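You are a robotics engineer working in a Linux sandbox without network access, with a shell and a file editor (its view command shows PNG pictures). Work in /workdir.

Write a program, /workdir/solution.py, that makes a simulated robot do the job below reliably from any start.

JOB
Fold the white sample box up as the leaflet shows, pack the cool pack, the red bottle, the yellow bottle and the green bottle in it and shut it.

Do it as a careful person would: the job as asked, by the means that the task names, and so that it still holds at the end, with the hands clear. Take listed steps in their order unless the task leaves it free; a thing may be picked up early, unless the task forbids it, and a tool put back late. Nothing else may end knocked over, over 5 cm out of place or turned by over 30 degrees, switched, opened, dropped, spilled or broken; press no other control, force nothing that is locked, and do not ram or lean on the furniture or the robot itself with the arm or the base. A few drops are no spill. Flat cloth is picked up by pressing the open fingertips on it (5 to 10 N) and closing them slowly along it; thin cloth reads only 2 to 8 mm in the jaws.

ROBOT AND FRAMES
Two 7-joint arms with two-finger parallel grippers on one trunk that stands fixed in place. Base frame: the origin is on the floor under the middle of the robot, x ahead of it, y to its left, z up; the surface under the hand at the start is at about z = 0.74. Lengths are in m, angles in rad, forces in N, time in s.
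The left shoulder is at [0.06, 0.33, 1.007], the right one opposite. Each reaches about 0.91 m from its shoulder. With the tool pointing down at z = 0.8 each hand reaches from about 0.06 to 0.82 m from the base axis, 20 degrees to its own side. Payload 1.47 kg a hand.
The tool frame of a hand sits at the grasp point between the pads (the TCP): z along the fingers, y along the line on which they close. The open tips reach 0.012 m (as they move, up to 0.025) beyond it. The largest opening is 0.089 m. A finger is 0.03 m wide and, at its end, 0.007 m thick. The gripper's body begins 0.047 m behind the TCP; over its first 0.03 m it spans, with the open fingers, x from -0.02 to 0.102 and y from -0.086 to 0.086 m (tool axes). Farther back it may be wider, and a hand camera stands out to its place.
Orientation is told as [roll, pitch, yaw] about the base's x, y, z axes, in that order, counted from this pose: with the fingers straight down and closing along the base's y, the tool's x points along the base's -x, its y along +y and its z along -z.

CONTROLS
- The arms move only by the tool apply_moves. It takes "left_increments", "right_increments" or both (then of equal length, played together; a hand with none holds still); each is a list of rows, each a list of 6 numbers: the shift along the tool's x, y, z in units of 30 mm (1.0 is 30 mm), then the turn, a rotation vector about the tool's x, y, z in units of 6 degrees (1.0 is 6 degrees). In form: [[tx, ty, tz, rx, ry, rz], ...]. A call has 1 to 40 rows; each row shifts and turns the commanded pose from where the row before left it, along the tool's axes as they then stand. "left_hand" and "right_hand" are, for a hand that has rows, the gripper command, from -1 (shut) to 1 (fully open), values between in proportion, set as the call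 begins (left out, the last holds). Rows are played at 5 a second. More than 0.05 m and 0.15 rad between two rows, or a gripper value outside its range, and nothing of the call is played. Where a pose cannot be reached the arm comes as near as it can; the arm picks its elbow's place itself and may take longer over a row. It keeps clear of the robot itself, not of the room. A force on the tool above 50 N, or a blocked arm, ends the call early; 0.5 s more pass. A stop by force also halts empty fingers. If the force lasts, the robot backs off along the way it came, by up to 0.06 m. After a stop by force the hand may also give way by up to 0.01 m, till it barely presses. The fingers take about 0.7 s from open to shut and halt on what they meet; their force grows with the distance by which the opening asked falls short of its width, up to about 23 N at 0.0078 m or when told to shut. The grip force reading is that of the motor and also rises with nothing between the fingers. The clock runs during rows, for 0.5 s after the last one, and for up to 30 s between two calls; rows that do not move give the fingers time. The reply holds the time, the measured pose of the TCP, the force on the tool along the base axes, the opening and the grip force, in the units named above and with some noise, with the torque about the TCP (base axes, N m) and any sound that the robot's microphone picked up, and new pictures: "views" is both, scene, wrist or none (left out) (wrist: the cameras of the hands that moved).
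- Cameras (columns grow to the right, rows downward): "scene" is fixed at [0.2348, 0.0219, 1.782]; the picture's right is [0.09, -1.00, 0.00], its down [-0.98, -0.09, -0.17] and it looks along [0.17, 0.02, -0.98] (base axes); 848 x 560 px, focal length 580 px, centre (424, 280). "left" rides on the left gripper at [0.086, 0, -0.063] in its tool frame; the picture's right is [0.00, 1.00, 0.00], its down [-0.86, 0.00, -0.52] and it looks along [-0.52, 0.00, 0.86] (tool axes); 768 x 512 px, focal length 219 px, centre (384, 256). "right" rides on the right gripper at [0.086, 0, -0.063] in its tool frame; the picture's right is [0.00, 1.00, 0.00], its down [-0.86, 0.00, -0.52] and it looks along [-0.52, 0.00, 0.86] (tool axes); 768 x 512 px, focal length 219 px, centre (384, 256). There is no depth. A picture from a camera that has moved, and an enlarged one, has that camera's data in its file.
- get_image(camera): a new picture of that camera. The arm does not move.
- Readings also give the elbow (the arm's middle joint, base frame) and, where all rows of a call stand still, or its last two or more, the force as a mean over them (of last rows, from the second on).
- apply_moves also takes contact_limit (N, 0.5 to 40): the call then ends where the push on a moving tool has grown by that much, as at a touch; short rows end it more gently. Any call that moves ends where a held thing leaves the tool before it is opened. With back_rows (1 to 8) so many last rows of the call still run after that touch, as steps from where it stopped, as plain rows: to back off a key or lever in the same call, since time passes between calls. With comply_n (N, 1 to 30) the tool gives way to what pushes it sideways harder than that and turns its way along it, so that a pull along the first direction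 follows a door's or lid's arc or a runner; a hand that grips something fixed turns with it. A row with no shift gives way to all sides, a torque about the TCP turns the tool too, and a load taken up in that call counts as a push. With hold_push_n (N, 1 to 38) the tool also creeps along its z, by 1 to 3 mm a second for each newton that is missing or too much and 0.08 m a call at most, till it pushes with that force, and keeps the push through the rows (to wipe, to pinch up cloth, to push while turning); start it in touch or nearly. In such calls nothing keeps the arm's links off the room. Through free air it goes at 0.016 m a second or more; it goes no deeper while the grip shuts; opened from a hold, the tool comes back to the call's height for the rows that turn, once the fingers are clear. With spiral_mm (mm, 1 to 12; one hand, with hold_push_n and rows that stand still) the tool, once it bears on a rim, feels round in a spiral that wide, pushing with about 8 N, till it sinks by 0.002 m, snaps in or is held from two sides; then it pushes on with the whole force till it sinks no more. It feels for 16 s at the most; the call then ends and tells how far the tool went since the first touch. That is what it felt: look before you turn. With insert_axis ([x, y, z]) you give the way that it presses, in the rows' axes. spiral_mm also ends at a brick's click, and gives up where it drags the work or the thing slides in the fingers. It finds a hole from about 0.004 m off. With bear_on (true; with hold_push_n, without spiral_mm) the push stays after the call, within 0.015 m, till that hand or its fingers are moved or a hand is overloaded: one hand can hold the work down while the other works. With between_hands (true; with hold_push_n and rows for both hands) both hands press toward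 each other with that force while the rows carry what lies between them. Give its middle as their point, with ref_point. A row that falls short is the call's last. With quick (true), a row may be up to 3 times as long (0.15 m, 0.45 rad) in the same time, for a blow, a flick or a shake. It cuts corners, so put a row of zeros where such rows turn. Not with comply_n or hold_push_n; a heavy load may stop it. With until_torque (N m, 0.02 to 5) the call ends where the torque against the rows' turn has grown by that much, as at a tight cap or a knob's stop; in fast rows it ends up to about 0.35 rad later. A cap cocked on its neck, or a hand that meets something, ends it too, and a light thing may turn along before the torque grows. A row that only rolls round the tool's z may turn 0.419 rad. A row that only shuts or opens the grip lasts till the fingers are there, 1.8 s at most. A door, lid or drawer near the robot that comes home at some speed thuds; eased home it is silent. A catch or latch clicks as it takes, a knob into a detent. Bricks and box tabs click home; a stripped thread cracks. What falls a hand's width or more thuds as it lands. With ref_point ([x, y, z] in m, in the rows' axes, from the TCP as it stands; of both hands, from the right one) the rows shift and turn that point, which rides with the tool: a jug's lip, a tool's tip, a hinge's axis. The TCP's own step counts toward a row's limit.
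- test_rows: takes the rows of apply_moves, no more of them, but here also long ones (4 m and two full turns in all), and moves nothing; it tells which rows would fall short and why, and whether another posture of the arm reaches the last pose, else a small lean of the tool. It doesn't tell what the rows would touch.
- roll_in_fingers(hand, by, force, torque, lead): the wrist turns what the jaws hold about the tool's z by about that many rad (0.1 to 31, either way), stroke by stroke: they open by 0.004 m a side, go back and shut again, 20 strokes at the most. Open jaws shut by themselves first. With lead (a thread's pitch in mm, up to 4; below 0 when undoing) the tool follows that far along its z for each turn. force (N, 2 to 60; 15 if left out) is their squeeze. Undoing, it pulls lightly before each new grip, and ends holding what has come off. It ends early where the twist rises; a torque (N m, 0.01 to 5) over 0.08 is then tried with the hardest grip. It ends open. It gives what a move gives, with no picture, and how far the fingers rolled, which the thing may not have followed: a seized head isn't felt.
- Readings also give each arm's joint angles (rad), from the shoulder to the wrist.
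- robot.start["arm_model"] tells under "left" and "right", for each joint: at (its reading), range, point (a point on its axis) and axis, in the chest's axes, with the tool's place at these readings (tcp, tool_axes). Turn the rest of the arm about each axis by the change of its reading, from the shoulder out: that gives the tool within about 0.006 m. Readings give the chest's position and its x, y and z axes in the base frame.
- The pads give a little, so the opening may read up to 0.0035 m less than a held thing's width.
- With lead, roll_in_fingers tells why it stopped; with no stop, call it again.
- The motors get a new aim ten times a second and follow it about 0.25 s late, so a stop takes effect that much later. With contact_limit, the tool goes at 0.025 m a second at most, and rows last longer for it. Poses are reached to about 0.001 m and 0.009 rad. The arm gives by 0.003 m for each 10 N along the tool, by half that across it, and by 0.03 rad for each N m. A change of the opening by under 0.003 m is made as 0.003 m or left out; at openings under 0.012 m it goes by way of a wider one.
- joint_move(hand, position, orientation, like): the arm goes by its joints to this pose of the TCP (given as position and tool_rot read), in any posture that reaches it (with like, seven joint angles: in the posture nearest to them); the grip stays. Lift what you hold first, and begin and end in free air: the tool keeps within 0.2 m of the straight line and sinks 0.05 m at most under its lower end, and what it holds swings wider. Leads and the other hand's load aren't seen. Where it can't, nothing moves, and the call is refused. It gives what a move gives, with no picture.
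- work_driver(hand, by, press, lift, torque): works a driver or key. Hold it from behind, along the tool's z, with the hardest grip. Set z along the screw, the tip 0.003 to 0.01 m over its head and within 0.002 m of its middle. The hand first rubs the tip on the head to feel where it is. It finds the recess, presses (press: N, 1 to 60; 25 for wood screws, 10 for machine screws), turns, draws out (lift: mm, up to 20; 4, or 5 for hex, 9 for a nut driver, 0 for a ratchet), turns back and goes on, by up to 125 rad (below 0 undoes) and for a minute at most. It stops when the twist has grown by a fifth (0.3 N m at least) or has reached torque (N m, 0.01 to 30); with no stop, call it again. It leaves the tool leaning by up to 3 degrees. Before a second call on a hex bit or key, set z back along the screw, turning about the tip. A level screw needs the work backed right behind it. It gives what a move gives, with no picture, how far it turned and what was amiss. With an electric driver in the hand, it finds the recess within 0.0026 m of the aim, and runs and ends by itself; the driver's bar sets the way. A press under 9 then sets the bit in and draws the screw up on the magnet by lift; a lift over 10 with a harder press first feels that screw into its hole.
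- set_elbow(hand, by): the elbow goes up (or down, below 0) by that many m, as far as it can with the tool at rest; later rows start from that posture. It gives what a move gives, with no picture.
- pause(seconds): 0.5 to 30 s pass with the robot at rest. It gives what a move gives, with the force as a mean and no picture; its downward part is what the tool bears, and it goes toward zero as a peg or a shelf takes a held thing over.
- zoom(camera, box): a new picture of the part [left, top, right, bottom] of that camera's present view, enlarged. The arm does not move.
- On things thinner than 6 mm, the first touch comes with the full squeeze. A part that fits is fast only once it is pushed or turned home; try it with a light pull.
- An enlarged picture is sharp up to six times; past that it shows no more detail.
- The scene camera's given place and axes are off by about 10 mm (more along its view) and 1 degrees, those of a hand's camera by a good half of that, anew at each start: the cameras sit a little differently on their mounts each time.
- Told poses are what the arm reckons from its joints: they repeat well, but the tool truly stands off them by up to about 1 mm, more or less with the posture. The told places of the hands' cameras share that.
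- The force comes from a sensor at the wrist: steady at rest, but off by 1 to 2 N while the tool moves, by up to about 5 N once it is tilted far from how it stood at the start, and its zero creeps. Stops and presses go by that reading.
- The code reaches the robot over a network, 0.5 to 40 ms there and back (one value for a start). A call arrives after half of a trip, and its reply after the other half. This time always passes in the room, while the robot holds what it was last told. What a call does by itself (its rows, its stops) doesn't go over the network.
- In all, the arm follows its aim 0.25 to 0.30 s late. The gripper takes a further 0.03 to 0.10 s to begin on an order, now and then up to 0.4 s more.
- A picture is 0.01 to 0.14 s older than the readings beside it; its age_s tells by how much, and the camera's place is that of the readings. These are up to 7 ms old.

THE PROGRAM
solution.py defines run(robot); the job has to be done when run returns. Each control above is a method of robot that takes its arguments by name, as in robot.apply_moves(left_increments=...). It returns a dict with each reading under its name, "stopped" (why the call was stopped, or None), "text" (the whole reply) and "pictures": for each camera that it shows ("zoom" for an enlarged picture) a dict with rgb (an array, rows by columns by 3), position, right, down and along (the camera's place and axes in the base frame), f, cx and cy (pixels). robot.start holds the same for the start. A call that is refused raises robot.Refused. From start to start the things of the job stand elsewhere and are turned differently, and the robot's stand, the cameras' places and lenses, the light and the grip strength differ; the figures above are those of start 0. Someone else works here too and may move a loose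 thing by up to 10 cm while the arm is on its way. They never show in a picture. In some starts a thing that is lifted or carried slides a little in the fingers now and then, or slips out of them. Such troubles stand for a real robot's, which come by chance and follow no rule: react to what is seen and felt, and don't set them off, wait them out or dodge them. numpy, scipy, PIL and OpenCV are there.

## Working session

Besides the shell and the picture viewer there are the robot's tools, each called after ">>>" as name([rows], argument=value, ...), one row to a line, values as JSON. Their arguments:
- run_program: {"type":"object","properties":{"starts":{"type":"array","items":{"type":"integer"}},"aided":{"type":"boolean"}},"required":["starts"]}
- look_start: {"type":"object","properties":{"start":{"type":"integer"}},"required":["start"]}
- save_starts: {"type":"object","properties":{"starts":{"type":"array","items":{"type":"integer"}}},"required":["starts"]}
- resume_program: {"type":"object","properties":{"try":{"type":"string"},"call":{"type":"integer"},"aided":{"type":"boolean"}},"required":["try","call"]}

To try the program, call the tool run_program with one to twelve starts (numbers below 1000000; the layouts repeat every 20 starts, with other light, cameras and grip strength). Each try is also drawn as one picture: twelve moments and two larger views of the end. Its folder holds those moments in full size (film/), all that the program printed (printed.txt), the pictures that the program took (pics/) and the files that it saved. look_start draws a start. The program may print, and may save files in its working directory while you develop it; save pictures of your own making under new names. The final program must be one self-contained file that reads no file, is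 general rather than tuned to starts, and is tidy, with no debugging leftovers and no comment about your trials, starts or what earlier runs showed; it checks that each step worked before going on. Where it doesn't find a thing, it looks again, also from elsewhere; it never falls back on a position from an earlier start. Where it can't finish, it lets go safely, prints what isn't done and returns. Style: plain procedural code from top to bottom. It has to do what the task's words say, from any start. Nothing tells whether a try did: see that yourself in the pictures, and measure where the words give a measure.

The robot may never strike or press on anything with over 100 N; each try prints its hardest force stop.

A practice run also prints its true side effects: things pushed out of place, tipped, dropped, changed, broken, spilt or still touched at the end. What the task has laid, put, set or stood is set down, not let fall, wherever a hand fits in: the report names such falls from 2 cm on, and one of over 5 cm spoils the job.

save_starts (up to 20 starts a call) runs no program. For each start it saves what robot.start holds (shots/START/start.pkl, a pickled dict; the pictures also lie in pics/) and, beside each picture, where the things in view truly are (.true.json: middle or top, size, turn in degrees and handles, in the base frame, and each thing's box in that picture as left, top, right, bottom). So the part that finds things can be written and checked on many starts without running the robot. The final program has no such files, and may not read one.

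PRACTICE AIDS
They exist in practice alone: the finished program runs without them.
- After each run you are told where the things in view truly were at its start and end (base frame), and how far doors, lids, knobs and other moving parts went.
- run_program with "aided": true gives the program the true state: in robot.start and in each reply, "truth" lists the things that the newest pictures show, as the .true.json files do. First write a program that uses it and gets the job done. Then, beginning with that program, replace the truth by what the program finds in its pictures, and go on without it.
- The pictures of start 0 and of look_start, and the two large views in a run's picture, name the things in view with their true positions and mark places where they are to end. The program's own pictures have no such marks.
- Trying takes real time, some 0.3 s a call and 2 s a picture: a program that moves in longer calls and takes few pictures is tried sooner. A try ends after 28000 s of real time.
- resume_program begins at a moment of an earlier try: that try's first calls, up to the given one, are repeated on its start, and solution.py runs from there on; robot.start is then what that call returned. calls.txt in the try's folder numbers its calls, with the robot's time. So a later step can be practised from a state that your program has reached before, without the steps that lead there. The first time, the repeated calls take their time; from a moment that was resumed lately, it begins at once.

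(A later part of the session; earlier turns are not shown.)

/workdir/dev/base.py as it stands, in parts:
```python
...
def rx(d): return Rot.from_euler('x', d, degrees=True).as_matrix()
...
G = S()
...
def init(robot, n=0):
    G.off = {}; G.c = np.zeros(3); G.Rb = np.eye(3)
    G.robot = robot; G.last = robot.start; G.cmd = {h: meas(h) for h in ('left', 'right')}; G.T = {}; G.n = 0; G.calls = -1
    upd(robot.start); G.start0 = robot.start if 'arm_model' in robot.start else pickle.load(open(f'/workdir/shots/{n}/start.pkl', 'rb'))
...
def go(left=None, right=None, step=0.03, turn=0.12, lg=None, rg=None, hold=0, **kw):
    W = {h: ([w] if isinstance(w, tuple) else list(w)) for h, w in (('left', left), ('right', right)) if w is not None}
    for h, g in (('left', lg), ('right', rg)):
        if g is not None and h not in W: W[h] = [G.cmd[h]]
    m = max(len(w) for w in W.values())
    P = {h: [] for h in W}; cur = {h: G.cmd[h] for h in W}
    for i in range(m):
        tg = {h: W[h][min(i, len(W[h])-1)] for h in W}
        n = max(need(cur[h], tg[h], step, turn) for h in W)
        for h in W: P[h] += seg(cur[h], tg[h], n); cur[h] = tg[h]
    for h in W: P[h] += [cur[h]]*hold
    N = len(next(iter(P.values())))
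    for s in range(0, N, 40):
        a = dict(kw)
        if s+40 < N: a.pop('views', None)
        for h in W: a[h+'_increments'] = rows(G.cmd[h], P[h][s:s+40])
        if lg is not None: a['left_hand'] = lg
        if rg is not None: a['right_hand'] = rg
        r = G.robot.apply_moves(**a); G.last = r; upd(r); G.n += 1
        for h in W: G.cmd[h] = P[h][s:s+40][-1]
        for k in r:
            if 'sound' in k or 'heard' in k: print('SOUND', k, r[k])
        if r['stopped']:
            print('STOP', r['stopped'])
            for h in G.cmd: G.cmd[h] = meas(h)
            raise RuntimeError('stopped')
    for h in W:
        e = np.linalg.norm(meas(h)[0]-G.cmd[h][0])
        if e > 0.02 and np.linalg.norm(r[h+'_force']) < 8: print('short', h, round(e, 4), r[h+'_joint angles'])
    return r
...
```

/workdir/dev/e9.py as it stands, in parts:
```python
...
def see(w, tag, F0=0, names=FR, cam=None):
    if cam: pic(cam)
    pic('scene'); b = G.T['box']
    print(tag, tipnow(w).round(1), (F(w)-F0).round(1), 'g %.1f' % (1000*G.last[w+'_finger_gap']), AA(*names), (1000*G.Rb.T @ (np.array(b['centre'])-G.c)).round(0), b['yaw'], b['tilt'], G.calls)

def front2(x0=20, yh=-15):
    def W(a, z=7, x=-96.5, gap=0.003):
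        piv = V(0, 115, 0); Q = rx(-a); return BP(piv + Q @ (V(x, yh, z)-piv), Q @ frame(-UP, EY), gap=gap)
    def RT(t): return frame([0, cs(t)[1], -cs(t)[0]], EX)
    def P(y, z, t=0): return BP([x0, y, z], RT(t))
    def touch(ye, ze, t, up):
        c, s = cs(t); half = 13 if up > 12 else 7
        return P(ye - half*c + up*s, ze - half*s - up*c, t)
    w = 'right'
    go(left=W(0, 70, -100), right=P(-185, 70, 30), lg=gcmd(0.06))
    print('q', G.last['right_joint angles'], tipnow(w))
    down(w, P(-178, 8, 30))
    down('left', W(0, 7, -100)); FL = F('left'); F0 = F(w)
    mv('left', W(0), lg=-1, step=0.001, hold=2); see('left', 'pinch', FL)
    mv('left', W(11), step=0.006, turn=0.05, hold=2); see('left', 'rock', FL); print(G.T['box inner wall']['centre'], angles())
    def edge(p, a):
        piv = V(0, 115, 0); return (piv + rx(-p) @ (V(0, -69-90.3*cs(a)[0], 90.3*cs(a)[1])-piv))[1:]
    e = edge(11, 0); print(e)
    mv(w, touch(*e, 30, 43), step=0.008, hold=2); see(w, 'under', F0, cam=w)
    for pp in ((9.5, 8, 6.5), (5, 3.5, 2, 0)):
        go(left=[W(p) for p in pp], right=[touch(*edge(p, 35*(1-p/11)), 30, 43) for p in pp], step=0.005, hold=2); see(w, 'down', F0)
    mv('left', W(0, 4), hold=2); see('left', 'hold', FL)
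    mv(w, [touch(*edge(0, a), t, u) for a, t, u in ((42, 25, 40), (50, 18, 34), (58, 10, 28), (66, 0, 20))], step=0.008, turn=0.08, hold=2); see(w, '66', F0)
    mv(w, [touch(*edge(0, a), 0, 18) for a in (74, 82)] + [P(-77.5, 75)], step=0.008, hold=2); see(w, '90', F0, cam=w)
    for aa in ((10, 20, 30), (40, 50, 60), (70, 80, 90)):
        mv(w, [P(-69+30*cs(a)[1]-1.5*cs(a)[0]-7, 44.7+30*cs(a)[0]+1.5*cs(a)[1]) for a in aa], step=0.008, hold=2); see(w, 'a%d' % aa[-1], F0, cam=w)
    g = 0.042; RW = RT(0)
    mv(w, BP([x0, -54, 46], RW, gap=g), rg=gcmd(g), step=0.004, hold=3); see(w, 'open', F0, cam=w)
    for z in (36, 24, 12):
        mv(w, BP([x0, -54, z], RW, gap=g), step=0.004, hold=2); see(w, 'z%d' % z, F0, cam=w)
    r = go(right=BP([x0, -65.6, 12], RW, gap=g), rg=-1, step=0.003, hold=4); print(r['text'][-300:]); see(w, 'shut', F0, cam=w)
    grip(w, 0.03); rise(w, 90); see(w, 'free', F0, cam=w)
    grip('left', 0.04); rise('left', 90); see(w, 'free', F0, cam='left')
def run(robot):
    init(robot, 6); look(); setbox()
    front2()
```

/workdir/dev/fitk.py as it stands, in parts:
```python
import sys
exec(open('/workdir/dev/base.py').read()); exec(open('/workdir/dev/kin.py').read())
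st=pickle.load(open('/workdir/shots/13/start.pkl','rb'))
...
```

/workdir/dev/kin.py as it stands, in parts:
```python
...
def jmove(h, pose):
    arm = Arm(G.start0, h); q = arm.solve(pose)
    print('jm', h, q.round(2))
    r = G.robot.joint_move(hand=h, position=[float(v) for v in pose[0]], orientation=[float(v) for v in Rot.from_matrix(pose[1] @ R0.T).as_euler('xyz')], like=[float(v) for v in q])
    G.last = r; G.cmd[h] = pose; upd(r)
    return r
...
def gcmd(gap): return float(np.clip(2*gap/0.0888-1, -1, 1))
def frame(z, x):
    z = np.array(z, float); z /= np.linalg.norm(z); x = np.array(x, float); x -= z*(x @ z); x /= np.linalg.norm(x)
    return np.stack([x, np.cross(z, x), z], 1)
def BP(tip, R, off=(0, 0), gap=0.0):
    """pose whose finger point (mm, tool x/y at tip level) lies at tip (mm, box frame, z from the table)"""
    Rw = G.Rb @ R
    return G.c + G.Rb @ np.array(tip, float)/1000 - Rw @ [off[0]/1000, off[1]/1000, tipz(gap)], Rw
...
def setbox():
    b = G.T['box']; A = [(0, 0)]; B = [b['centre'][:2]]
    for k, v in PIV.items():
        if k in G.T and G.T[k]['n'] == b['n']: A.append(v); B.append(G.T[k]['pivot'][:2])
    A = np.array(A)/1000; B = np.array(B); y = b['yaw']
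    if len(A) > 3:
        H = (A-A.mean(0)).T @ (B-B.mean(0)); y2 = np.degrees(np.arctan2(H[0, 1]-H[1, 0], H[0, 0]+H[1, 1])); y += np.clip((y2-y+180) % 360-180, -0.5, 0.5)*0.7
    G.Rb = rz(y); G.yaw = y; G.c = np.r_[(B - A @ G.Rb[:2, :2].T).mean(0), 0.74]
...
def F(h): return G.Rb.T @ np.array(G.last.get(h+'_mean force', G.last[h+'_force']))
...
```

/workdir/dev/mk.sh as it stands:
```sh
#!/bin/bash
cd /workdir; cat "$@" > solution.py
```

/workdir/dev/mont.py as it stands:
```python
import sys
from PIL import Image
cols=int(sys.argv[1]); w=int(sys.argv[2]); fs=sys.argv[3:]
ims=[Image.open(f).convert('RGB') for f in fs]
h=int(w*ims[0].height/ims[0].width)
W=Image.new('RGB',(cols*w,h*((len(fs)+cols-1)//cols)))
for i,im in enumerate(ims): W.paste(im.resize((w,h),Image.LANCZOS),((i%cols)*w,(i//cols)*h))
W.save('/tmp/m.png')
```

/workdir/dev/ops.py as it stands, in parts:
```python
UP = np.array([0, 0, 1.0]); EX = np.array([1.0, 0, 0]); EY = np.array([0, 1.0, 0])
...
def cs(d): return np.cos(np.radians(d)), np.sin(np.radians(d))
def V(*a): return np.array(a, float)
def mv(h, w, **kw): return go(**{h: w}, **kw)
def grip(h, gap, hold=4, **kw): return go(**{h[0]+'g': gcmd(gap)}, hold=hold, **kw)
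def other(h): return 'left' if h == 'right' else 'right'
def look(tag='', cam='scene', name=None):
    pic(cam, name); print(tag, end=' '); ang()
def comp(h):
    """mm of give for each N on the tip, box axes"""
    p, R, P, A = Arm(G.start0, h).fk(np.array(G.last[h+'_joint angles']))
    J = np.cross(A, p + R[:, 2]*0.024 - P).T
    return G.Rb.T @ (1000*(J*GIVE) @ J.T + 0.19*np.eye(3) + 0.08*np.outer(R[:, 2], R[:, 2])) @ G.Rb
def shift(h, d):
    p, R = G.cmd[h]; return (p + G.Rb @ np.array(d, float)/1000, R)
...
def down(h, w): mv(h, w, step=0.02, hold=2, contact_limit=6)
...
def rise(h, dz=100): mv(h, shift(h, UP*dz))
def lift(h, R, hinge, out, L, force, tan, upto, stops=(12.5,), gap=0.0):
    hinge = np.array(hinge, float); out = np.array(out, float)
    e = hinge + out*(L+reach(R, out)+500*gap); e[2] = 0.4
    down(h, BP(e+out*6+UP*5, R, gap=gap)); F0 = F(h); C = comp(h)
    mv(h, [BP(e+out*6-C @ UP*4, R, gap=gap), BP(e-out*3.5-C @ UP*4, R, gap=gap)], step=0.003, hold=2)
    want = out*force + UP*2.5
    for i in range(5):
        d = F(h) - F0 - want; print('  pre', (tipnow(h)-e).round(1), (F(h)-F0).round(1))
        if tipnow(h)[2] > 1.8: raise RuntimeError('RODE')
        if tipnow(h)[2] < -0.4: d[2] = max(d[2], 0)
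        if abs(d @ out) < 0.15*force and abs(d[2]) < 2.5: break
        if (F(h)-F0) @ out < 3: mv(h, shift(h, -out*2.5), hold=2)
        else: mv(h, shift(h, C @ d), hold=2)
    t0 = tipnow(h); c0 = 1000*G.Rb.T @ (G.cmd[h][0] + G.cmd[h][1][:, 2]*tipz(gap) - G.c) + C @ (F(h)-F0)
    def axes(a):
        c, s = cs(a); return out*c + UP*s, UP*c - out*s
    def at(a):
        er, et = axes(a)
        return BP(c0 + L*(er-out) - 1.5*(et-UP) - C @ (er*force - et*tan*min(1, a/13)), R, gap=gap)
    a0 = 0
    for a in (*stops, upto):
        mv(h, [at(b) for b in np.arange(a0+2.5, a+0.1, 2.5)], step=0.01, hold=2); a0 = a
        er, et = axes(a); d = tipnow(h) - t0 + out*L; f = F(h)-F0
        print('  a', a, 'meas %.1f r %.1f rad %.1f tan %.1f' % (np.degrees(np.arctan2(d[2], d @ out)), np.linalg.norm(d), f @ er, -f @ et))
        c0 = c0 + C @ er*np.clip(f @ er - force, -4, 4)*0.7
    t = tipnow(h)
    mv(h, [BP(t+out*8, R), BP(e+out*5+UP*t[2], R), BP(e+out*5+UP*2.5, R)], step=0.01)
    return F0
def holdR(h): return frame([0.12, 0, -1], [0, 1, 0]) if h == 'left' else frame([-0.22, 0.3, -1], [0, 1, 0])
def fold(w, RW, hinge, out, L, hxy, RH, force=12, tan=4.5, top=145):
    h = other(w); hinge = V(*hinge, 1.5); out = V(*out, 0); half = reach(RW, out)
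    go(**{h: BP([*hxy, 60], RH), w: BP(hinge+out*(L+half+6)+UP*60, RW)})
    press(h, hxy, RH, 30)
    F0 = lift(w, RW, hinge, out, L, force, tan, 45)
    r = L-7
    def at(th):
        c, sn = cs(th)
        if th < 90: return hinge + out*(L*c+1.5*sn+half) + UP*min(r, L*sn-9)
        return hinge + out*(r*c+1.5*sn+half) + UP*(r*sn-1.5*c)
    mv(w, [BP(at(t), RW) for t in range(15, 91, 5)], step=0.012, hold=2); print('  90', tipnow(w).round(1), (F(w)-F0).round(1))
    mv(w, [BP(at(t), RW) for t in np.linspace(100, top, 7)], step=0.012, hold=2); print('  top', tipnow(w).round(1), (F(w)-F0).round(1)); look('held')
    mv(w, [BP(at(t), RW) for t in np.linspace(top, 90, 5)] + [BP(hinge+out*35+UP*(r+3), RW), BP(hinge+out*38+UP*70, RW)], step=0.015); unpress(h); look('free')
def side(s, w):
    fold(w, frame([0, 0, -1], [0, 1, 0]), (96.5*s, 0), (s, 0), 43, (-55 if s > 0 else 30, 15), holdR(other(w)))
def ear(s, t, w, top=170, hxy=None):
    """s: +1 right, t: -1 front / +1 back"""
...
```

View /tmp/m.png

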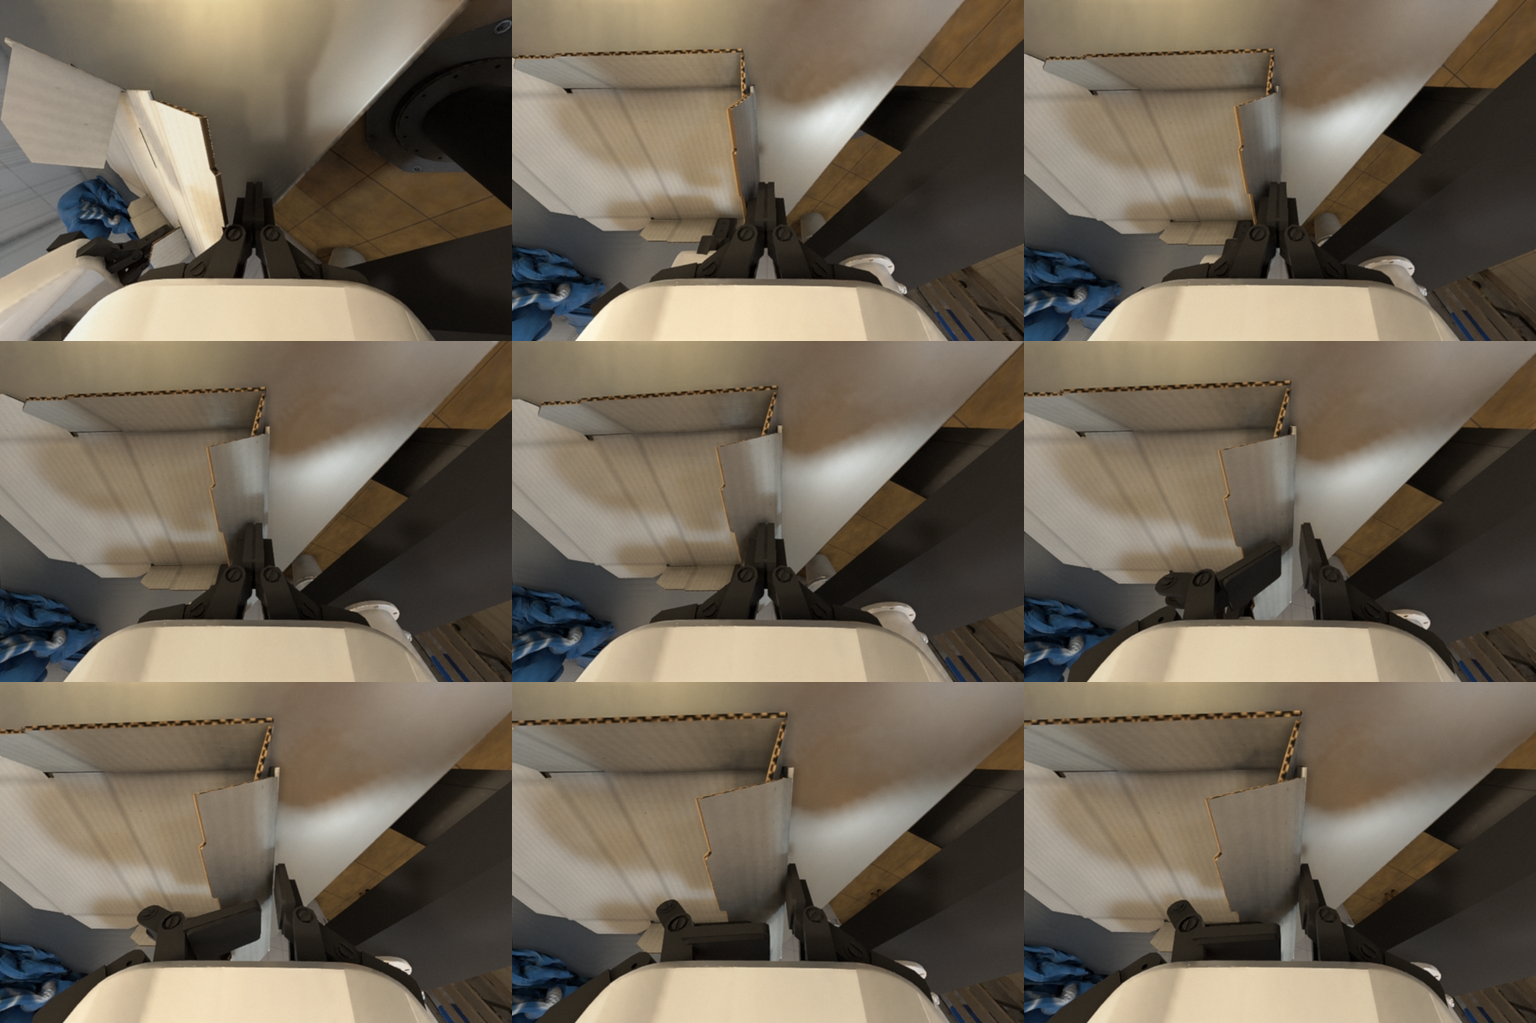

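```bash
cd /workdir; cat dev/e7.py; python3 - <<'E'
s=open('dev/ops.py').read()
s=s.replace("top=145):","top=168):").replace("np.linspace(100, top, 7)","np.linspace(100, top, 9)")
open('dev/ops.py','w').write(s)
E
head -12 runs/016_start6/calls.txt
```

```text
def run(robot):
    init(robot); setbox()
    RR = frame([0, 0, -1], [0, 1, 0])
    jmove('left', BP([0, 20, 120], RR))
    drag('left', [0.46, 0.27], -75); setbox()
    mv('left', BP([-60, 0, 120], RR))
    jmove('right', BP([170, 0, 120], RR))
    go(lg=-1, rg=-1, hold=3)
    side(1, 'right'); setbox()
    side(-1, 'left'); setbox()
    ear(-1, -1, 'left'); setbox()
    ear(1, -1, 'right'); setbox()
    print(G.n)
1 0.1 s get_image
2 3.7 s joint_move
3 5.3 s apply_moves
4 7.2 s apply_moves
5 9.8 s apply_moves
6 12.4 s apply_moves
7 15.0 s apply_moves
8 16.0 s apply_moves
9 16.0 s get_image
10 19.6 s apply_moves
11 23.1 s joint_move
12 25.1 s apply_moves
```

```bash
cd /workdir; python3 - <<'E'
s=open('dev/e9.py').read()
a=s.index("def front2")
s=s[:a]+'''
def front2(x0=20, yh=-15):
    def W(a, z=7, x=-96.5, gap=0.003):
        piv = V(0, 115, 0); Q = rx(-a); return BP(piv + Q @ (V(x, yh, z)-piv), Q @ frame(-UP, EY), gap=gap)
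    def RT(t): return frame([0, cs(t)[1], -cs(t)[0]], EX)
    def P(y, z, t=0): return BP([x0, y, z], RT(t))
    def touch(ye, ze, t, up):
        c, s = cs(t); half = 13 + max(0, up-33)*0.3 if up > 12 else 7
        return P(ye - half*c + up*s, ze - half*s - up*c, t)
    w = 'right'; RS = frame(-UP, EY)
    go(left=W(0, 70, -100), right=BP([135, -30, 70], RS), lg=gcmd(0.05))
    down('left', W(0, 8, -100)); FL = F('left'); F0 = F(w)
    mv('left', W(0, 8), lg=-1, step=0.001, hold=2); see('left', 'pinch', FL)
    down(w, BP([135, -30, 32], RS)); mv(w, BP([103, -30, 32], RS), step=0.008, hold=2); see(w, 'side', F0)
    mv(w, [BP([115, -30, 32], RS), BP([115, -30, 80], RS), P(-185, 70, 30)]); see(w, 'side', F0)
    down(w, P(-178, 8, 30)); F0 = F(w)
    mv('left', W(11), step=0.006, turn=0.05, hold=2)
    def edge(p, a):
        piv = V(0, 115, 0); return (piv + rx(-p) @ (V(0, -69-90.3*cs(a)[0], 90.3*cs(a)[1])-piv))[1:]
    mv(w, touch(*edge(11, 0), 30, 43), step=0.008, hold=2); see(w, 'under', F0)
    pp = (9.5, 8, 6.5, 5, 3.5, 2, 0)
    go(left=[W(p) for p in pp], right=[touch(*edge(p, 35*(1-p/11)), 30, 43) for p in pp], step=0.005, hold=2); see(w, 'down', F0)
    mv('left', shift('left', -comp('left') @ UP*8), hold=2); see('left', 'hold', FL)
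    mv(w, [touch(*edge(0, a), t, u) for a, t, u in ((42, 25, 40), (50, 18, 34), (58, 10, 28), (66, 0, 20))], step=0.008, turn=0.08, hold=2)
    mv(w, [touch(*edge(0, a), 0, 18) for a in (74, 82)] + [P(-77.5, 75)], step=0.008, hold=2); see(w, '90', F0)
def roll(x0=20):
    w = 'right'; RW = frame(-UP, EX); F0 = F(w)*0; C = comp(w)
    def P(y, z, f=(0, 0), g=0.0): return BP(V(x0, y, z) + C @ V(0, *f), RW, gap=g)
    def at(a): return P(-69+30*cs(a)[1]-1.5*cs(a)[0]-7, 44.7+30*cs(a)[0]+1.5*cs(a)[1], (7*cs(a)[0]-2.5*cs(a)[1], -8*cs(a)[1]))
    for aa in ((10, 20, 30), (40, 50, 60), (70, 80, 85)):
        mv(w, [at(a) for a in aa], step=0.008, hold=2); see(w, 'a%d' % aa[-1], F0, cam=w)
    for g in (0.013, 0.022, 0.031, 0.040, 0.048):
        mv(w, P(-40-500*g+7*g/0.048, 48.5, (-2.5, -8), g), rg=gcmd(g), step=0.01, hold=1); see(w, 'open', F0)
    for z in (36, 24, 12):
        mv(w, P(-55, z, (0, -4), g), step=0.004, hold=2); see(w, 'z%d' % z, F0, cam=w)
    for g in (0.038, 0.028, 0.02, 0.0):
        r = mv(w, P(-71+500*max(g, 0.01), 12, g=g), rg=gcmd(g), step=0.01, hold=2); see(w, 'shut', F0, cam=w)
    print(r['text'][-300:])
    grip(w, 0.03); rise(w, 90); see(w, 'free', F0, cam=w)
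    grip('left', 0.04); rise('left', 90); see(w, 'free', F0, cam='left')
def run(robot):
    init(robot, 6); look(); setbox()
    RR = frame([0, 0, -1], [0, 1, 0])
    mv('left', BP([-60, 0, 120], RR))
    jmove('right', BP([170, 0, 120], RR))
    go(lg=-1, rg=-1, hold=3)
    side(1, 'right'); setbox()
    side(-1, 'left'); setbox()
    ear(-1, -1, 'left'); setbox()
    ear(1, -1, 'right'); setbox()
    print('CALL', G.calls)
    front2(); print('CALL', G.calls)
    roll()
'''
open('dev/e9.py','w').write(s)
s=open('dev/base.py').read()
s=s.replace("            raise RuntimeError('stopped')","            if 'left the tool' not in r['stopped']: raise RuntimeError('stopped')")
open('dev/base.py','w').write(s)
s=open('dev/ops.py').read()
s=s.replace("print('  pre',","QUIET or print('  pre',").replace("        print('  a', a, 'meas %.1f r %.1f rad","        QUIET or print('  a', a, 'meas %.1f r %.1f rad")
s="QUIET = True\n"+s
open('dev/ops.py','w').write(s)
E
dev/mk.sh dev/base.py dev/kin.py dev/ops.py dev/e9.py
```

```text
(no output)
```

>>> resume_program(try="runs/016_start6", call=9, aided=true)

```text
start 6: the program ran to its end; ended at 203 s after 132 calls; force stops 0; side effects: none; picture: runs/026_start6/film.png
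truly, at the start (base frame, m): white sample box middle [0.473, 0.152, 0.741], turned -4.0 degrees; cool pack middle [0.52, -0.296, 0.758], turned -68.0 degrees; white sample box inside top [0.473, 0.154, 0.743], turned -4.0 degrees; red bottle middle [0.421, -0.214, 0.763], turned -68.0 degrees; yellow bottle middle [0.477, -0.191, 0.763], turned -68.0 degrees; green bottle middle [0.532, -0.168, 0.763], turned -68.0 degrees; white sample board middle [0.497, -0.24, 0.744], turned -68.0 degrees; white sample box front wall middle [0.466, 0.061, 0.741], turned to -0.0 degrees (shut 90.0, open 0.0); white sample box left side middle [0.355, 0.16, 0.741], turned to 0.0 degrees (shut 90.0, open 0.0); white sample box wall top middle [0.465, 0.037, 0.741], turned to -0.0 degrees (shut 90.0, open 0.0); white sample box back wall middle [0.479, 0.243, 0.741], turned to -0.0 degrees (shut 90.0, open 0.0); white sample box left front ear middle [0.349, 0.067, 0.741], turned to -0.0 degrees (shut 90.0, open 0.0); white sample box inner wall middle [0.463, 0.012, 0.741], turned to 0.0 degrees (shut 90.0, open 0.0); white sample box left back ear middle [0.361, 0.25, 0.741], turned to 0.0 degrees (shut 90.0, open 0.0); white sample box right side middle [0.591, 0.144, 0.741], turned to 0.0 degrees (shut 90.0, open 0.0); white sample box right front ear middle [0.584, 0.051, 0.741], turned to -0.0 degrees (shut 90.0, open 0.0)
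truly, at the end (base frame, m): white sample box middle [0.454, 0.23, 0.742], turned -64.0 degrees; cool pack middle [0.52, -0.296, 0.758], turned -68.0 degrees; white sample box inside top [0.456, 0.231, 0.743], turned -64.0 degrees; red bottle middle [0.421, -0.214, 0.763], turned -68.0 degrees; yellow bottle middle [0.477, -0.191, 0.763], turned -68.0 degrees; green bottle middle [0.532, -0.168, 0.763], turned -68.0 degrees; white sample box inner wall middle [0.365, 0.186, 0.803], turned to 0.8 degrees (shut 90.0, open 0.0); white sample box wall top middle [0.368, 0.187, 0.779], turned to 30.0 degrees (shut 90.0, open 0.0); white sample box left side middle [0.409, 0.321, 0.763], turned to 77.7 degrees (shut 90.0, open 0.0); white sample box left front ear middle [0.362, 0.268, 0.768], turned to 90.3 degrees (shut 90.0, open 0.0); white sample box right front ear middle [0.428, 0.133, 0.769], turned to 89.5 degrees (shut 90.0, open 0.0); white sample box front wall middle [0.38, 0.193, 0.758], turned to 51.6 degrees (shut 90.0, open 0.0); white sample box right side middle [0.499, 0.139, 0.763], turned to 76.0 degrees (shut 90.0, open 0.0); white sample box left back ear middle [0.485, 0.368, 0.76], turned to -22.3 degrees (shut 90.0, open 0.0); white sample box back wall middle [0.535, 0.27, 0.742], turned to 0.0 degrees (shut 90.0, open 0.0); white sample box right back ear middle [0.581, 0.174, 0.761], turned to -10.9 degrees (shut 90.0, open 0.0)
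truly, parts that move: white sample box front wall turns from 90 (shut) to 0 (open) degrees: -0 at the start, -0 to 91.8 on the way, 51.6 at the end; white sample box left side turns from 90 (shut) to 0 (open) degrees: 0 at the start, 0 to 149.7 on the way, 77.7 at the end; white sample box wall top turns from 90 (shut) to 0 (open) degrees: -0 at the start, -0 to 57.5 on the way, 30 at the end; white sample box back wall turns from 90 (shut) to 0 (open) degrees: -0 at the start, -0.5 to 5.4 on the way, 0 at the end; white sample box left front ear turns from 90 (shut) to 0 (open) degrees: -0 at the start, -36.7 to 172 on the way, 90.3 at the end; white sample box inner wall turns from 90 (shut) to 0 (open) degrees: 0 at the start, 0 to 14.4 on the way, 0.8 at the end; white sample box left back ear turns from 90 (shut) to 0 (open) degrees: 0 at the start, -36.7 to 0 on the way, -22.3 at the end; white sample box right side turns from 90 (shut) to 0 (open) degrees: 0 at the start, 0 to 146.5 on the way, 76 at the end
-1.6 -1. ] g 0.0 [87.9, 6.2, 5.3, 91.2, 76.0, 90.3, 89.2] [-1.  2.  4.] -62.0 1 84
CALL 84
a30 [ 22.6 -61.6  69. ] [ 2.  -4.1  0.8] g 0.0 [91.7, 16.0, 11.8, 90.0, 75.9, 90.3, 95.3] [-1.  4.  2.] -62.0 0 87
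a60 [ 21.5 -52.6  65.4] [  6.1 -12.8  15.8] g 0.0 [91.8, 27.9, 11.9, 89.9, 75.9, 90.3, 96.8] [-2.  6.  1.] -61.0 0 90
a85 [ 20.7 -49.2  64.5] [ 10.1 -21.6  34.1] g 0.0 [91.8, 32.0, 8.5, 90.0, 75.9, 90.3, 97.8] [-3.  8.  1.] -60.0 0 93
open [ 20.4 -44.2  60.3] [ 5.8 -9.  24.8] g 18.8 [90.8, 33.6, 8.8, 90.2, 75.9, 90.3, 96.8] [-3.  8.  1.] -60.0 0 95
open [ 19.5 -49.7  50.1] [ 1.4 -4.4 10.8] g 24.8 [90.9, 33.2, 6.9, 90.1, 76.0, 90.3, 96.6] [-3.  7.  1.] -60.0 0 97
open [ 19.5 -53.3  48.6] [ 1.  -4.7  8.8] g 32.8 [90.4, 33.1, 9.1, 90.1, 76.0, 90.3, 95.8] [-3.  7.  1.] -60.0 0 99
open [ 19.9 -57.6  47.9] [ 1.9 -5.6  8.3] g 41.6 [90.6, 32.5, 9.9, 90.0, 76.0, 90.3, 95.9] [-3.  6.  1.] -60.0 0 101
open [ 19.9 -60.5  47.1] [ 2.1 -7.   7.3] g 49.2 [90.6, 32.5, 10.2, 90.1, 76.0, 90.3, 96.0] [-3.  6.  2.] -60.0 0 103
z36 [ 19.3 -56.8  39.1] [  3.2 -10.5  10.4] g 50.8 [90.4, 33.2, 10.6, 90.1, 76.0, 90.3, 96.0] [-3.  7.  2.] -60.0 0 106
z24 [ 18.4 -54.6  34.2] [  3.8 -11.1  18. ] g 52.0 [89.8, 34.6, 11.0, 90.1, 76.1, 90.3, 95.4] [-3.  7.  1.] -60.0 0 109
z12 [ 17.7 -51.6  32.7] [  7.8 -19.8  33.5] g 52.4 [90.0, 36.2, 10.8, 90.2, 76.4, 90.3, 96.2] [-3.  7.  1.] -60.0 0 112
shut [ 18.  -50.3  25.1] [ 3.1 -9.7 18.8] g 45.2 [87.6, 49.3, 14.4, 90.0, 77.0, 90.3, 98.0] [-3.  6.  2.] -60.0 0 115
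shut [ 18.2 -53.7  24.4] [ 1.7 -3.8 15.1] g 40.8 [86.9, 51.4, 14.0, 90.0, 77.2, 90.3, 97.7] [-2.  6.  2.] -61.0 0 118
shut [ 18.4 -57.7  23.2] [ 1.  -2.6 13.1] g 37.2 [85.2, 56.7, 13.4, 90.0, 77.8, 90.3, 97.6] [-3.  5.  2.] -61.0 0 121
shut [ 18.4 -60.8  23.1] [ 0.4  0.9 11.6] g 37.2 [84.0, 57.5, 13.3, 89.9, 77.7, 90.3, 96.1] [-1.  3.  2.] -61.0 0 124
sp_force: 14.7
right_joint angles: [1.077, 0.705, -0.124, 1.578, 0.11, 0.845, 2.009]
right_elbow: [0.175, -0.1309, 1.1958]
right joints allow a turn about the tool's z of: [1.396, -5.585]
chest position: [-0.0002, -0.0001, 1.007]
chest axes: [[1.0, 0.0, 0.0001], [0.0, 1.0, 0.0], [-0.0001, 0.0, 1.0]]
STOP stopped in row 3 (right hand): the held thing left the tool; the commanded pose is now the measured one
free [ 20.8 -66.6  99.6] [ 0.5  0.6 -0.2] g 30.0 [87.5, 48.5, 6.6, 90.0, 77.1, 90.3, 96.3] [-1. -2.  2.] -63.0 0 128
free [ 20.8 -66.5  99.5] [ 0.1  0.3 -0.3] g 30.0 [51.6, 30.0, 0.8, 77.7, 76.0, 90.3, 89.5] [-1.  2.  2.] -64.0 0 132
```

```bash
cd /workdir; head -42 runs/026_start6/printed.txt | cut -c1-200; grep -h -A1 "  top" runs/01[2-5]*/printed.txt | cut -c1-200 | head -24
```

```text
     {} [453. 229. 742.] -63.0 0 t 16 call 1
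jm right [ 0.72  0.59 -0.01  1.46  0.    1.09  0.24]
press left 1 [-55.5  14.4   2.8] [-0.6  0.6 30.1]
  90 [108.1  -0.8  35.4] [ 3.1 -0.4 -1.6]
  top [71.8  1.  20.4] [ 8.  -8.9 17. ]
held     {'right back ear': -26.4, 'right side': 146.5, 'right front ear': -26.4} [-0. -0.  1.] -63.0 0 t 54 call 17
free     {'right back ear': -11.6, 'right side': 75.7, 'right front ear': -11.6} [-0. -0.  2.] -63.0 0 t 59 call 21
press right 0 [30.1 14.4  7. ] [ 0.2  1.6 27.1]
  90 [-106.1   -1.2   38.1] [-3.  -0.1  0.1]
  top [-69.6  -0.2  19.2] [-9.1 -6.5 22.7]
held     {'left back ear': -36.7, 'left side': 149.7, 'right back ear': -11.6, 'left front ear': -36.7, 'right side': 75.7, 'right front ear': -11.6} [1. 0. 1.] -63.0 0 t 89 call 34
free     {'left back ear': -22.4, 'left side': 77.3, 'right back ear': -11.6, 'left front ear': -22.4, 'right side': 75.7, 'right front ear': -11.6} [1. 0. 2.] -63.0 0 t 95 call 38
press right 1 [24.6 24.5  7.2] [-0.1  0.4 19.8]
  40 [ -87.8 -103.2    7.5] [-0.8 -0.4  0.1]
held     {'left back ear': -22.4, 'left side': 90.7, 'right back ear': -11.6, 'left front ear': 37.6, 'right side': 75.7, 'right front ear': -11.6} [0. 0. 1.] -63.0 0 t 109 call 45
  top [-80.2 -35.4   7.6] [0.5 0.  0. ]
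held     {'left back ear': -22.4, 'left side': 76.1, 'right back ear': -11.6, 'left front ear': 172.0, 'right side': 75.7, 'right front ear': -11.6} [0. 0. 1.] -63.0 0 t 112 call 47
free     {'left back ear': -22.3, 'left side': 76.1, 'right back ear': -11.6, 'left front ear': 90.3, 'right side': 75.7, 'right front ear': -11.6} [ 1. -0.  2.] -63.0 0 t 118 call 51
press left 1 [-45.9  23.4   2.8] [-0.4  0.9 19.3]
  40 [  86.9 -103.3    6.7] [ 0.8 -0.3  0. ]
held     {'left back ear': -22.3, 'left side': 76.1, 'right back ear': -11.6, 'left front ear': 90.3, 'right side': 90.5, 'right front ear': 39.0} [ 0. -0.  1.] -63.0 0 t 132 call 58
  top [ 80.4 -34.7   6.8] [-0.4  0.1 -0. ]
held     {'left back ear': -22.3, 'left side': 76.1, 'right back ear': -11.6, 'left front ear': 90.3, 'right side': 68.0, 'right front ear': 170.0} [ 0. -0.  1.] -63.0 0 t 136 call 60
free     {'left back ear': -22.3, 'left side': 76.1, 'right back ear': -11.6, 'left front ear': 90.3, 'right side': 68.0, 'right front ear': 89.3} [ 0. -0.  2.] -63.0 0 t 140 call 64
CALL 64
pinch [-96.8 -16.    9.1] [-0.5  0.  -0.1] g 2.8 [0.0, -0.0, -0.0, 90.0, 68.0, 90.3, 89.3] [-1. -0.  2.] -63.0 0 68
side [107.3 -30.   32.1] [ 5.1 -0.6  2.2] g 0.0 [0.0, -0.0, -0.0, 90.4, 92.1, 90.3, 89.3] [-3. -0.  1.] -63.0 0 71
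side [  20.4 -185.7   69.6] [ 0.1  0.9 -0. ] g 0.0 [0.0, -0.0, -0.0, 90.0, 76.0, 90.3, 89.3] [-1. -0.  2.] -63.0 0 73
under [  20.7 -147.1    6.7] [-0.2 -0.  -0.3] g 0.0 [0.0, -0.0, -0.0, 89.7, 76.0, 90.3, 89.2] [-0.  3. 22.] -63.0 11 77
down [  20.6 -137.     5.7] [ 0.8 -4.2 -0.5] g 0.0 [19.4, 9.7, 8.3, 91.4, 76.0, 90.3, 89.2] [-1.  3.  4.] -62.0 1 79
hold [-97. -14.   9.] [-3.1  4.   8.6] g 3.2 [19.7, 9.7, 8.3, 91.3, 76.0, 90.3, 89.2] [-1.  3.  4.] -62.0 1 81
90 [ 20.9 -78.   74.1] [-0.2 -1.6 -1. ] g 0.0 [87.9, 6.2, 5.3, 91.2, 76.0, 90.3, 89.2] [-1.  2.  4.] -62.0 1 84
CALL 84
a30 [ 22.6 -61.6  69. ] [ 2.  -4.1  0.8] g 0.0 [91.7, 16.0, 11.8, 90.0, 75.9, 90.3, 95.3] [-1.  4.  2.] -62.0 0 87
a60 [ 21.5 -52.6  65.4] [  6.1 -12.8  15.8] g 0.0 [91.8, 27.9, 11.9, 89.9, 75.9, 90.3, 96.8] [-2.  6.  1.] -61.0 0 90
a85 [ 20.7 -49.2  64.5] [ 10.1 -21.6  34.1] g 0.0 [91.8, 32.0, 8.5, 90.0, 75.9, 90.3, 97.8] [-3.  8.  1.] -60.0 0 93
open [ 20.4 -44.2  60.3] [ 5.8 -9.  24.8] g 18.8 [90.8, 33.6, 8.8, 90.2, 75.9, 90.3, 96.8] [-3.  8.  1.] -60.0 0 95
open [ 19.5 -49.7  50.1] [ 1.4 -4.4 10.8] g 24.8 [90.9, 33.2, 6.9, 90.1, 76.0, 90.3, 96.6] [-3.  7.  1.] -60.0 0 97
open [ 19.5 -53.3  48.6] [ 1.  -4.7  8.8] g 32.8 [90.4, 33.1, 9.1, 90.1, 76.0, 90.3, 95.8] [-3.  7.  1.] -60.0 0 99
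open [ 19.9 -57.6  47.9] [ 1.9 -5.6  8.3] g 41.6 [90.6, 32.5, 9.9, 90.0, 76.0, 90.3, 95.9] [-3.  6.  1.] -60.0 0 101
open [ 19.9 -60.5  47.1] [ 2.1 -7.   7.3] g 49.2 [90.6, 32.5, 10.2, 90.1, 76.0, 90.3, 96.0] [-3.  6.  2.] -60.0 0 103
z36 [ 19.3 -56.8  39.1] [  3.2 -10.5  10.4] g 50.8 [90.4, 33.2, 10.6, 90.1, 76.0, 90.3, 96.0] [-3.  7.  2.] -60.0 0 106
```

View /workdir/runs/003_start7/z0.png

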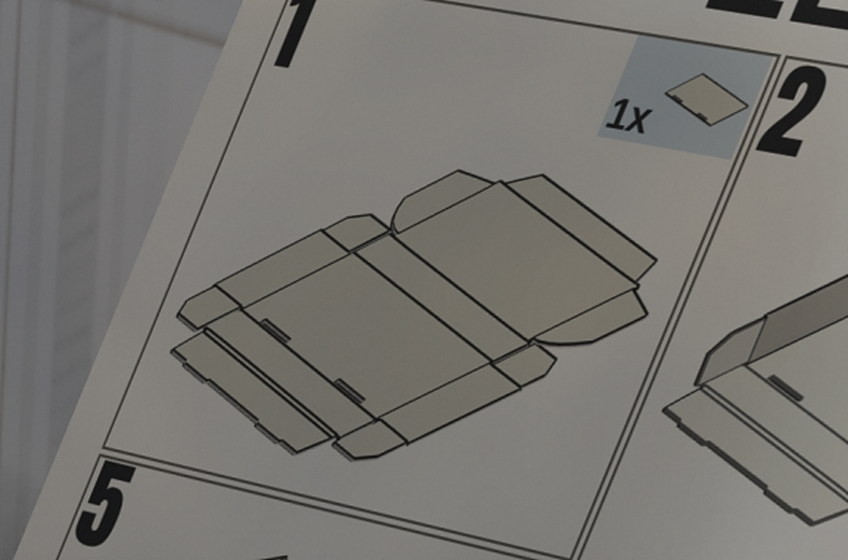

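```bash
cd /workdir; sed -n 72,75p runs/026_start6/calls.txt; python3 - <<'E'
s=open('dev/e9.py').read()
a=s.index("def run(robot)")
s=s[:a]+'''def run(robot):
    init(robot, 6); look(); setbox()
    front2(yh=12); print('CALL', G.calls)
    roll()
'''
s=s.replace("(F(w)-F0).round(1), 'g","(F(w)-F0).round(1), F(other(w)).round(0), 'g")
open('dev/e9.py','w').write(s)
E
dev/mk.sh dev/base.py dev/kin.py dev/ops.py dev/e9.py
```

```text
72 140.4 s apply_moves
73 140.4 s get_image
74 141.8 s apply_moves
75 145.2 s apply_moves
```

>>> resume_program(try="runs/026_start6", call=73, aided=true)

```text
start 6: the program ran to its end; ended at 200 s after 69 calls; force stops 0; side effects: none; picture: runs/027_start6/film.png
truly, at the start (base frame, m): white sample box middle [0.473, 0.152, 0.741], turned -4.0 degrees; cool pack middle [0.52, -0.296, 0.758], turned -68.0 degrees; white sample box inside top [0.473, 0.154, 0.743], turned -4.0 degrees; red bottle middle [0.421, -0.214, 0.763], turned -68.0 degrees; yellow bottle middle [0.477, -0.191, 0.763], turned -68.0 degrees; green bottle middle [0.532, -0.168, 0.763], turned -68.0 degrees; white sample board middle [0.497, -0.24, 0.744], turned -68.0 degrees; white sample box front wall middle [0.466, 0.061, 0.741], turned to -0.0 degrees (shut 90.0, open 0.0); white sample box left side middle [0.355, 0.16, 0.741], turned to 0.0 degrees (shut 90.0, open 0.0); white sample box wall top middle [0.465, 0.037, 0.741], turned to -0.0 degrees (shut 90.0, open 0.0); white sample box back wall middle [0.479, 0.243, 0.741], turned to -0.0 degrees (shut 90.0, open 0.0); white sample box left front ear middle [0.349, 0.067, 0.741], turned to -0.0 degrees (shut 90.0, open 0.0); white sample box inner wall middle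 [0.463, 0.012, 0.741], turned to 0.0 degrees (shut 90.0, open 0.0); white sample box left back ear middle [0.361, 0.25, 0.741], turned to 0.0 degrees (shut 90.0, open 0.0); white sample box right side middle [0.591, 0.144, 0.741], turned to 0.0 degrees (shut 90.0, open 0.0); white sample box right front ear middle [0.584, 0.051, 0.741], turned to -0.0 degrees (shut 90.0, open 0.0)
truly, at the end (base frame, m): white sample box middle [0.454, 0.228, 0.742], turned -63.0 degrees; cool pack middle [0.52, -0.296, 0.758], turned -68.0 degrees; white sample box inside top [0.455, 0.229, 0.743], turned -63.0 degrees; red bottle middle [0.421, -0.214, 0.763], turned -68.0 degrees; yellow bottle middle [0.477, -0.191, 0.763], turned -68.0 degrees; green bottle middle [0.532, -0.168, 0.763], turned -68.0 degrees; white sample box inner wall middle [0.375, 0.188, 0.802], turned to 1.5 degrees (shut 90.0, open 0.0); white sample box left side middle [0.407, 0.318, 0.763], turned to 77.7 degrees (shut 90.0, open 0.0); white sample box wall top middle [0.37, 0.185, 0.779], turned to 52.4 degrees (shut 90.0, open 0.0); white sample box front wall middle [0.381, 0.19, 0.759], turned to 51.7 degrees (shut 90.0, open 0.0); white sample box right front ear middle [0.43, 0.131, 0.769], turned to 89.3 degrees (shut 90.0, open 0.0); white sample box left front ear middle [0.361, 0.264, 0.768], turned to 90.1 degrees (shut 90.0, open 0.0); white sample box left back ear middle [0.482, 0.367, 0.76], turned to -22.3 degrees (shut 90.0, open 0.0); white sample box right side middle [0.501, 0.138, 0.763], turned to 76.0 degrees (shut 90.0, open 0.0); white sample box back wall middle [0.534, 0.27, 0.741], turned to -0.0 degrees (shut 90.0, open 0.0); white sample box left lid wing middle [0.563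, 0.407, 0.742], turned to 0.6 degrees (shut 90.0, open 0.0)
truly, parts that move: white sample box front wall turns from 90 (shut) to 0 (open) degrees: -0 at the start, -0 to 91.7 on the way, 51.7 at the end; white sample box left side turns from 90 (shut) to 0 (open) degrees: 0 at the start, 0 to 149.7 on the way, 77.7 at the end; white sample box wall top turns from 90 (shut) to 0 (open) degrees: -0 at the start, -0 to 94.8 on the way, 52.4 at the end; white sample box back wall turns from 90 (shut) to 0 (open) degrees: -0 at the start, -0 to 5.5 on the way, -0 at the end; white sample box left front ear turns from 90 (shut) to 0 (open) degrees: -0 at the start, -36.7 to 172 on the way, 90.1 at the end; white sample box inner wall turns from 90 (shut) to 0 (open) degrees: 0 at the start, 0 to 12.7 on the way, 1.5 at the end; white sample box left back ear turns from 90 (shut) to 0 (open) degrees: 0 at the start, -36.7 to 0 on the way, -22.3 at the end; white sample box right side turns from 90 (shut) to 0 (open) degrees: 0 at the start, 0 to 146.5 on the way, 76 at the end
 2.  8.] g 0.0 [91.7, 16.6, 12.2, 89.9, 75.9, 90.3, 95.4] [1. 3. 2.] -62.0 0 24
a60 [ 22.2 -49.7  61. ] [ 2.6 -2.7  6.6] [-0.  3.  8.] g 0.0 [91.7, 40.5, 12.7, 89.8, 77.0, 90.3, 100.2] [1. 3. 1.] -62.0 0 27
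a85 [ 22.1 -44.7  50.9] [2.6 1.1 8.5] [-0.  3.  8.] g 0.0 [91.3, 67.7, 11.9, 89.8, 82.9, 90.3, 108.9] [1. 3. 1.] -62.0 0 30
open [ 21.9 -45.5  48.1] [ 2.3 -0.5  7.3] [-1.  2.  7.] g 13.2 [91.3, 75.5, 8.0, 89.8, 85.4, 90.3, 109.1] [1. 3. 1.] -62.0 0 32
open [ 21.7 -48.9  47.4] [ 2.  -0.6  5.6] [-1.  2.  8.] g 22.8 [90.8, 75.8, 8.1, 89.8, 85.3, 90.3, 108.4] [1. 2. 1.] -62.0 0 34
open [ 21.1 -51.1  46.4] [1.2 0.6 4. ] [-1.  2.  8.] g 32.0 [90.3, 76.0, 8.1, 89.8, 85.2, 90.3, 107.8] [1. 2. 1.] -62.0 0 36
open [ 21.2 -55.1  46.5] [1.  1.1 4.1] [-1.  2.  8.] g 41.2 [90.1, 75.1, 8.0, 89.8, 84.9, 90.3, 107.1] [1. 2. 1.] -62.0 0 38
open [ 20.7 -57.9  45.7] [0.9 0.7 4.1] [-0.  2.  8.] g 49.2 [89.9, 74.7, 7.9, 89.8, 84.6, 90.3, 106.6] [1. 2. 1.] -62.0 0 40
z36 [ 20.7 -52.9  38.5] [1.  1.6 4.8] [-1.  2.  8.] g 50.4 [84.7, 78.8, 8.1, 89.8, 84.6, 90.3, 100.7] [1. 2. 1.] -62.0 0 43
z24 [ 20.1 -52.6  27.5] [1.3 1.1 6.2] [-1.  2.  8.] g 51.2 [82.2, 90.2, 9.1, 89.8, 88.7, 90.3, 98.6] [1. 2. 1.] -62.0 0 46
z12 [ 19.6 -51.2  17.4] [0.8 1.9 8. ] [-0.  2.  8.] g 52.8 [83.9, 94.8, 11.0, 90.0, 91.7, 90.3, 99.8] [1. 2. 1.] -62.0 0 49
shut [ 19.4 -52.8  16.2] [ 1.5 -4.4  6. ] [-1.  3.  8.] g 43.6 [89.3, 94.4, 8.6, 89.8, 91.8, 90.3, 101.1] [1. 2. 1.] -62.0 0 52
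shut [ 19.6 -58.   15.7] [ 1.6 -4.6  5.1] [-1.  3.  7.] g 34.0 [90.5, 77.4, 2.6, 89.8, 86.9, 90.3, 97.4] [1. 2. 1.] -62.0 0 55
shut [ 19.2 -59.4  15.7] [ 0.8 -0.   2.8] [-1.  3.  7.] g 34.0 [88.6, 78.0, 3.9, 89.8, 86.7, 90.3, 95.4] [1. 2. 1.] -62.0 0 58
shut [ 19.  -64.2  15.5] [0.3 0.3 3.7] [-1.  2.  7.] g 34.4 [82.8, 82.7, 5.1, 89.8, 86.4, 90.3, 89.4] [1. 2. 1.] -62.0 0 61
p_force: 15.5
right_joint angles: [1.107, 0.721, -0.159, 1.576, 0.141, 0.853, 1.984]
right_elbow: [0.1721, -0.126, 1.1929]
right joints allow a turn about the tool's z of: [1.396, -5.585]
chest position: [0.0, 0.0, 1.0069]
chest axes: [[1.0, 0.0, 0.0001], [0.0, 1.0, 0.0001], [-0.0001, -0.0001, 1.0]]
STOP stopped in row 1 (right hand): the held thing left the tool; the commanded pose is now the measured one
free [ 19.5 -62.7 107.8] [ 0.1  0.4 -0.3] [ 0. -0.  0.] g 29.6 [51.7, 52.4, 1.5, 89.8, 76.0, 90.1, 89.3] [1. 1. 2.] -63.0 0 65
free [ 19.  -62.6 107.5] [0.1 0.4 0. ] [-0. -0.  0.] g 29.2 [51.7, 52.4, 1.5, 77.7, 76.0, 90.1, 89.3] [1. 1. 2.] -63.0 0 69
```

```bash
cd /workdir; head -12 runs/027_start6/printed.txt | cut -c1-200; python3 dev/mont.py 3 512 $(ls runs/027_start6/pics/*right.png | sed -n '2,10p')
```

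```text
     {'right front ear': 89.3, 'left side': 76.1, 'left front ear': 90.3, 'left back ear': -22.3, 'right side': 68.0} [453. 228. 742.] -63.0 0 t 140 call 1
pinch [-95.9  12.1   7.3] [-0.4  0.1 -0. ] [ 0.  0. -0.] g 2.8 [0.0, -0.0, -0.0, 90.0, 68.0, 90.3, 89.3] [ 0. -1.  2.] -63.0 0 5
side [107.2 -29.1  32. ] [ 5.6 -0.9  2.3] [-5.  1.  1.] g 0.0 [0.0, -0.0, -0.0, 90.4, 92.1, 90.3, 89.3] [-2. -1.  2.] -63.0 0 8
side [  20.9 -185.2   70. ] [-0.4  0.2  0.4] [0. 0. 0.] g 0.0 [0.0, -0.0, -0.0, 90.0, 92.1, 90.3, 89.3] [ 0. -1.  2.] -63.0 0 10
under [  20. -147.    8.] [ 0.  -0.6 -0.3] [-0.  1. -0.] g 0.0 [0.0, -0.0, -0.0, 90.0, 76.0, 90.3, 89.2] [ 1.  2. 22.] -63.0 11 14
down [  20.9 -137.3    5.9] [ 0.8 -4.3 -0.6] [-1.  4.  1.] g 0.0 [17.9, 10.1, 8.7, 91.9, 76.0, 90.3, 89.2] [0. 4. 5.] -62.0 2 16
hold [-96.1  14.2   7.3] [-1.2  2.8  8.2] [ 1. -3. -1.] g 3.2 [18.9, 10.0, 8.7, 92.0, 76.0, 90.3, 89.2] [0. 4. 5.] -62.0 2 18
90 [ 20.3 -77.8  75.1] [-0.1 -1.6 -1. ] [-1.  1.  9.] g 0.0 [88.2, 6.2, 5.3, 91.0, 76.0, 90.3, 89.2] [0. 2. 3.] -62.0 1 21
CALL 21
a30 [ 22.5 -61.6  69.9] [ 1.7 -4.2  0.8] [-0.  2.  8.] g 0.0 [91.7, 16.6, 12.2, 89.9, 75.9, 90.3, 95.4] [1. 3. 2.] -62.0 0 24
a60 [ 22.2 -49.7  61. ] [ 2.6 -2.7  6.6] [-0.  3.  8.] g 0.0 [91.7, 40.5, 12.7, 89.8, 77.0, 90.3, 100.2] [1. 3. 1.] -62.0 0 27
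a85 [ 22.1 -44.7  50.9] [2.6 1.1 8.5] [-0.  3.  8.] g 0.0 [91.3, 67.7, 11.9, 89.8, 82.9, 90.3, 108.9] [1. 3. 1.] -62.0 0 30
```

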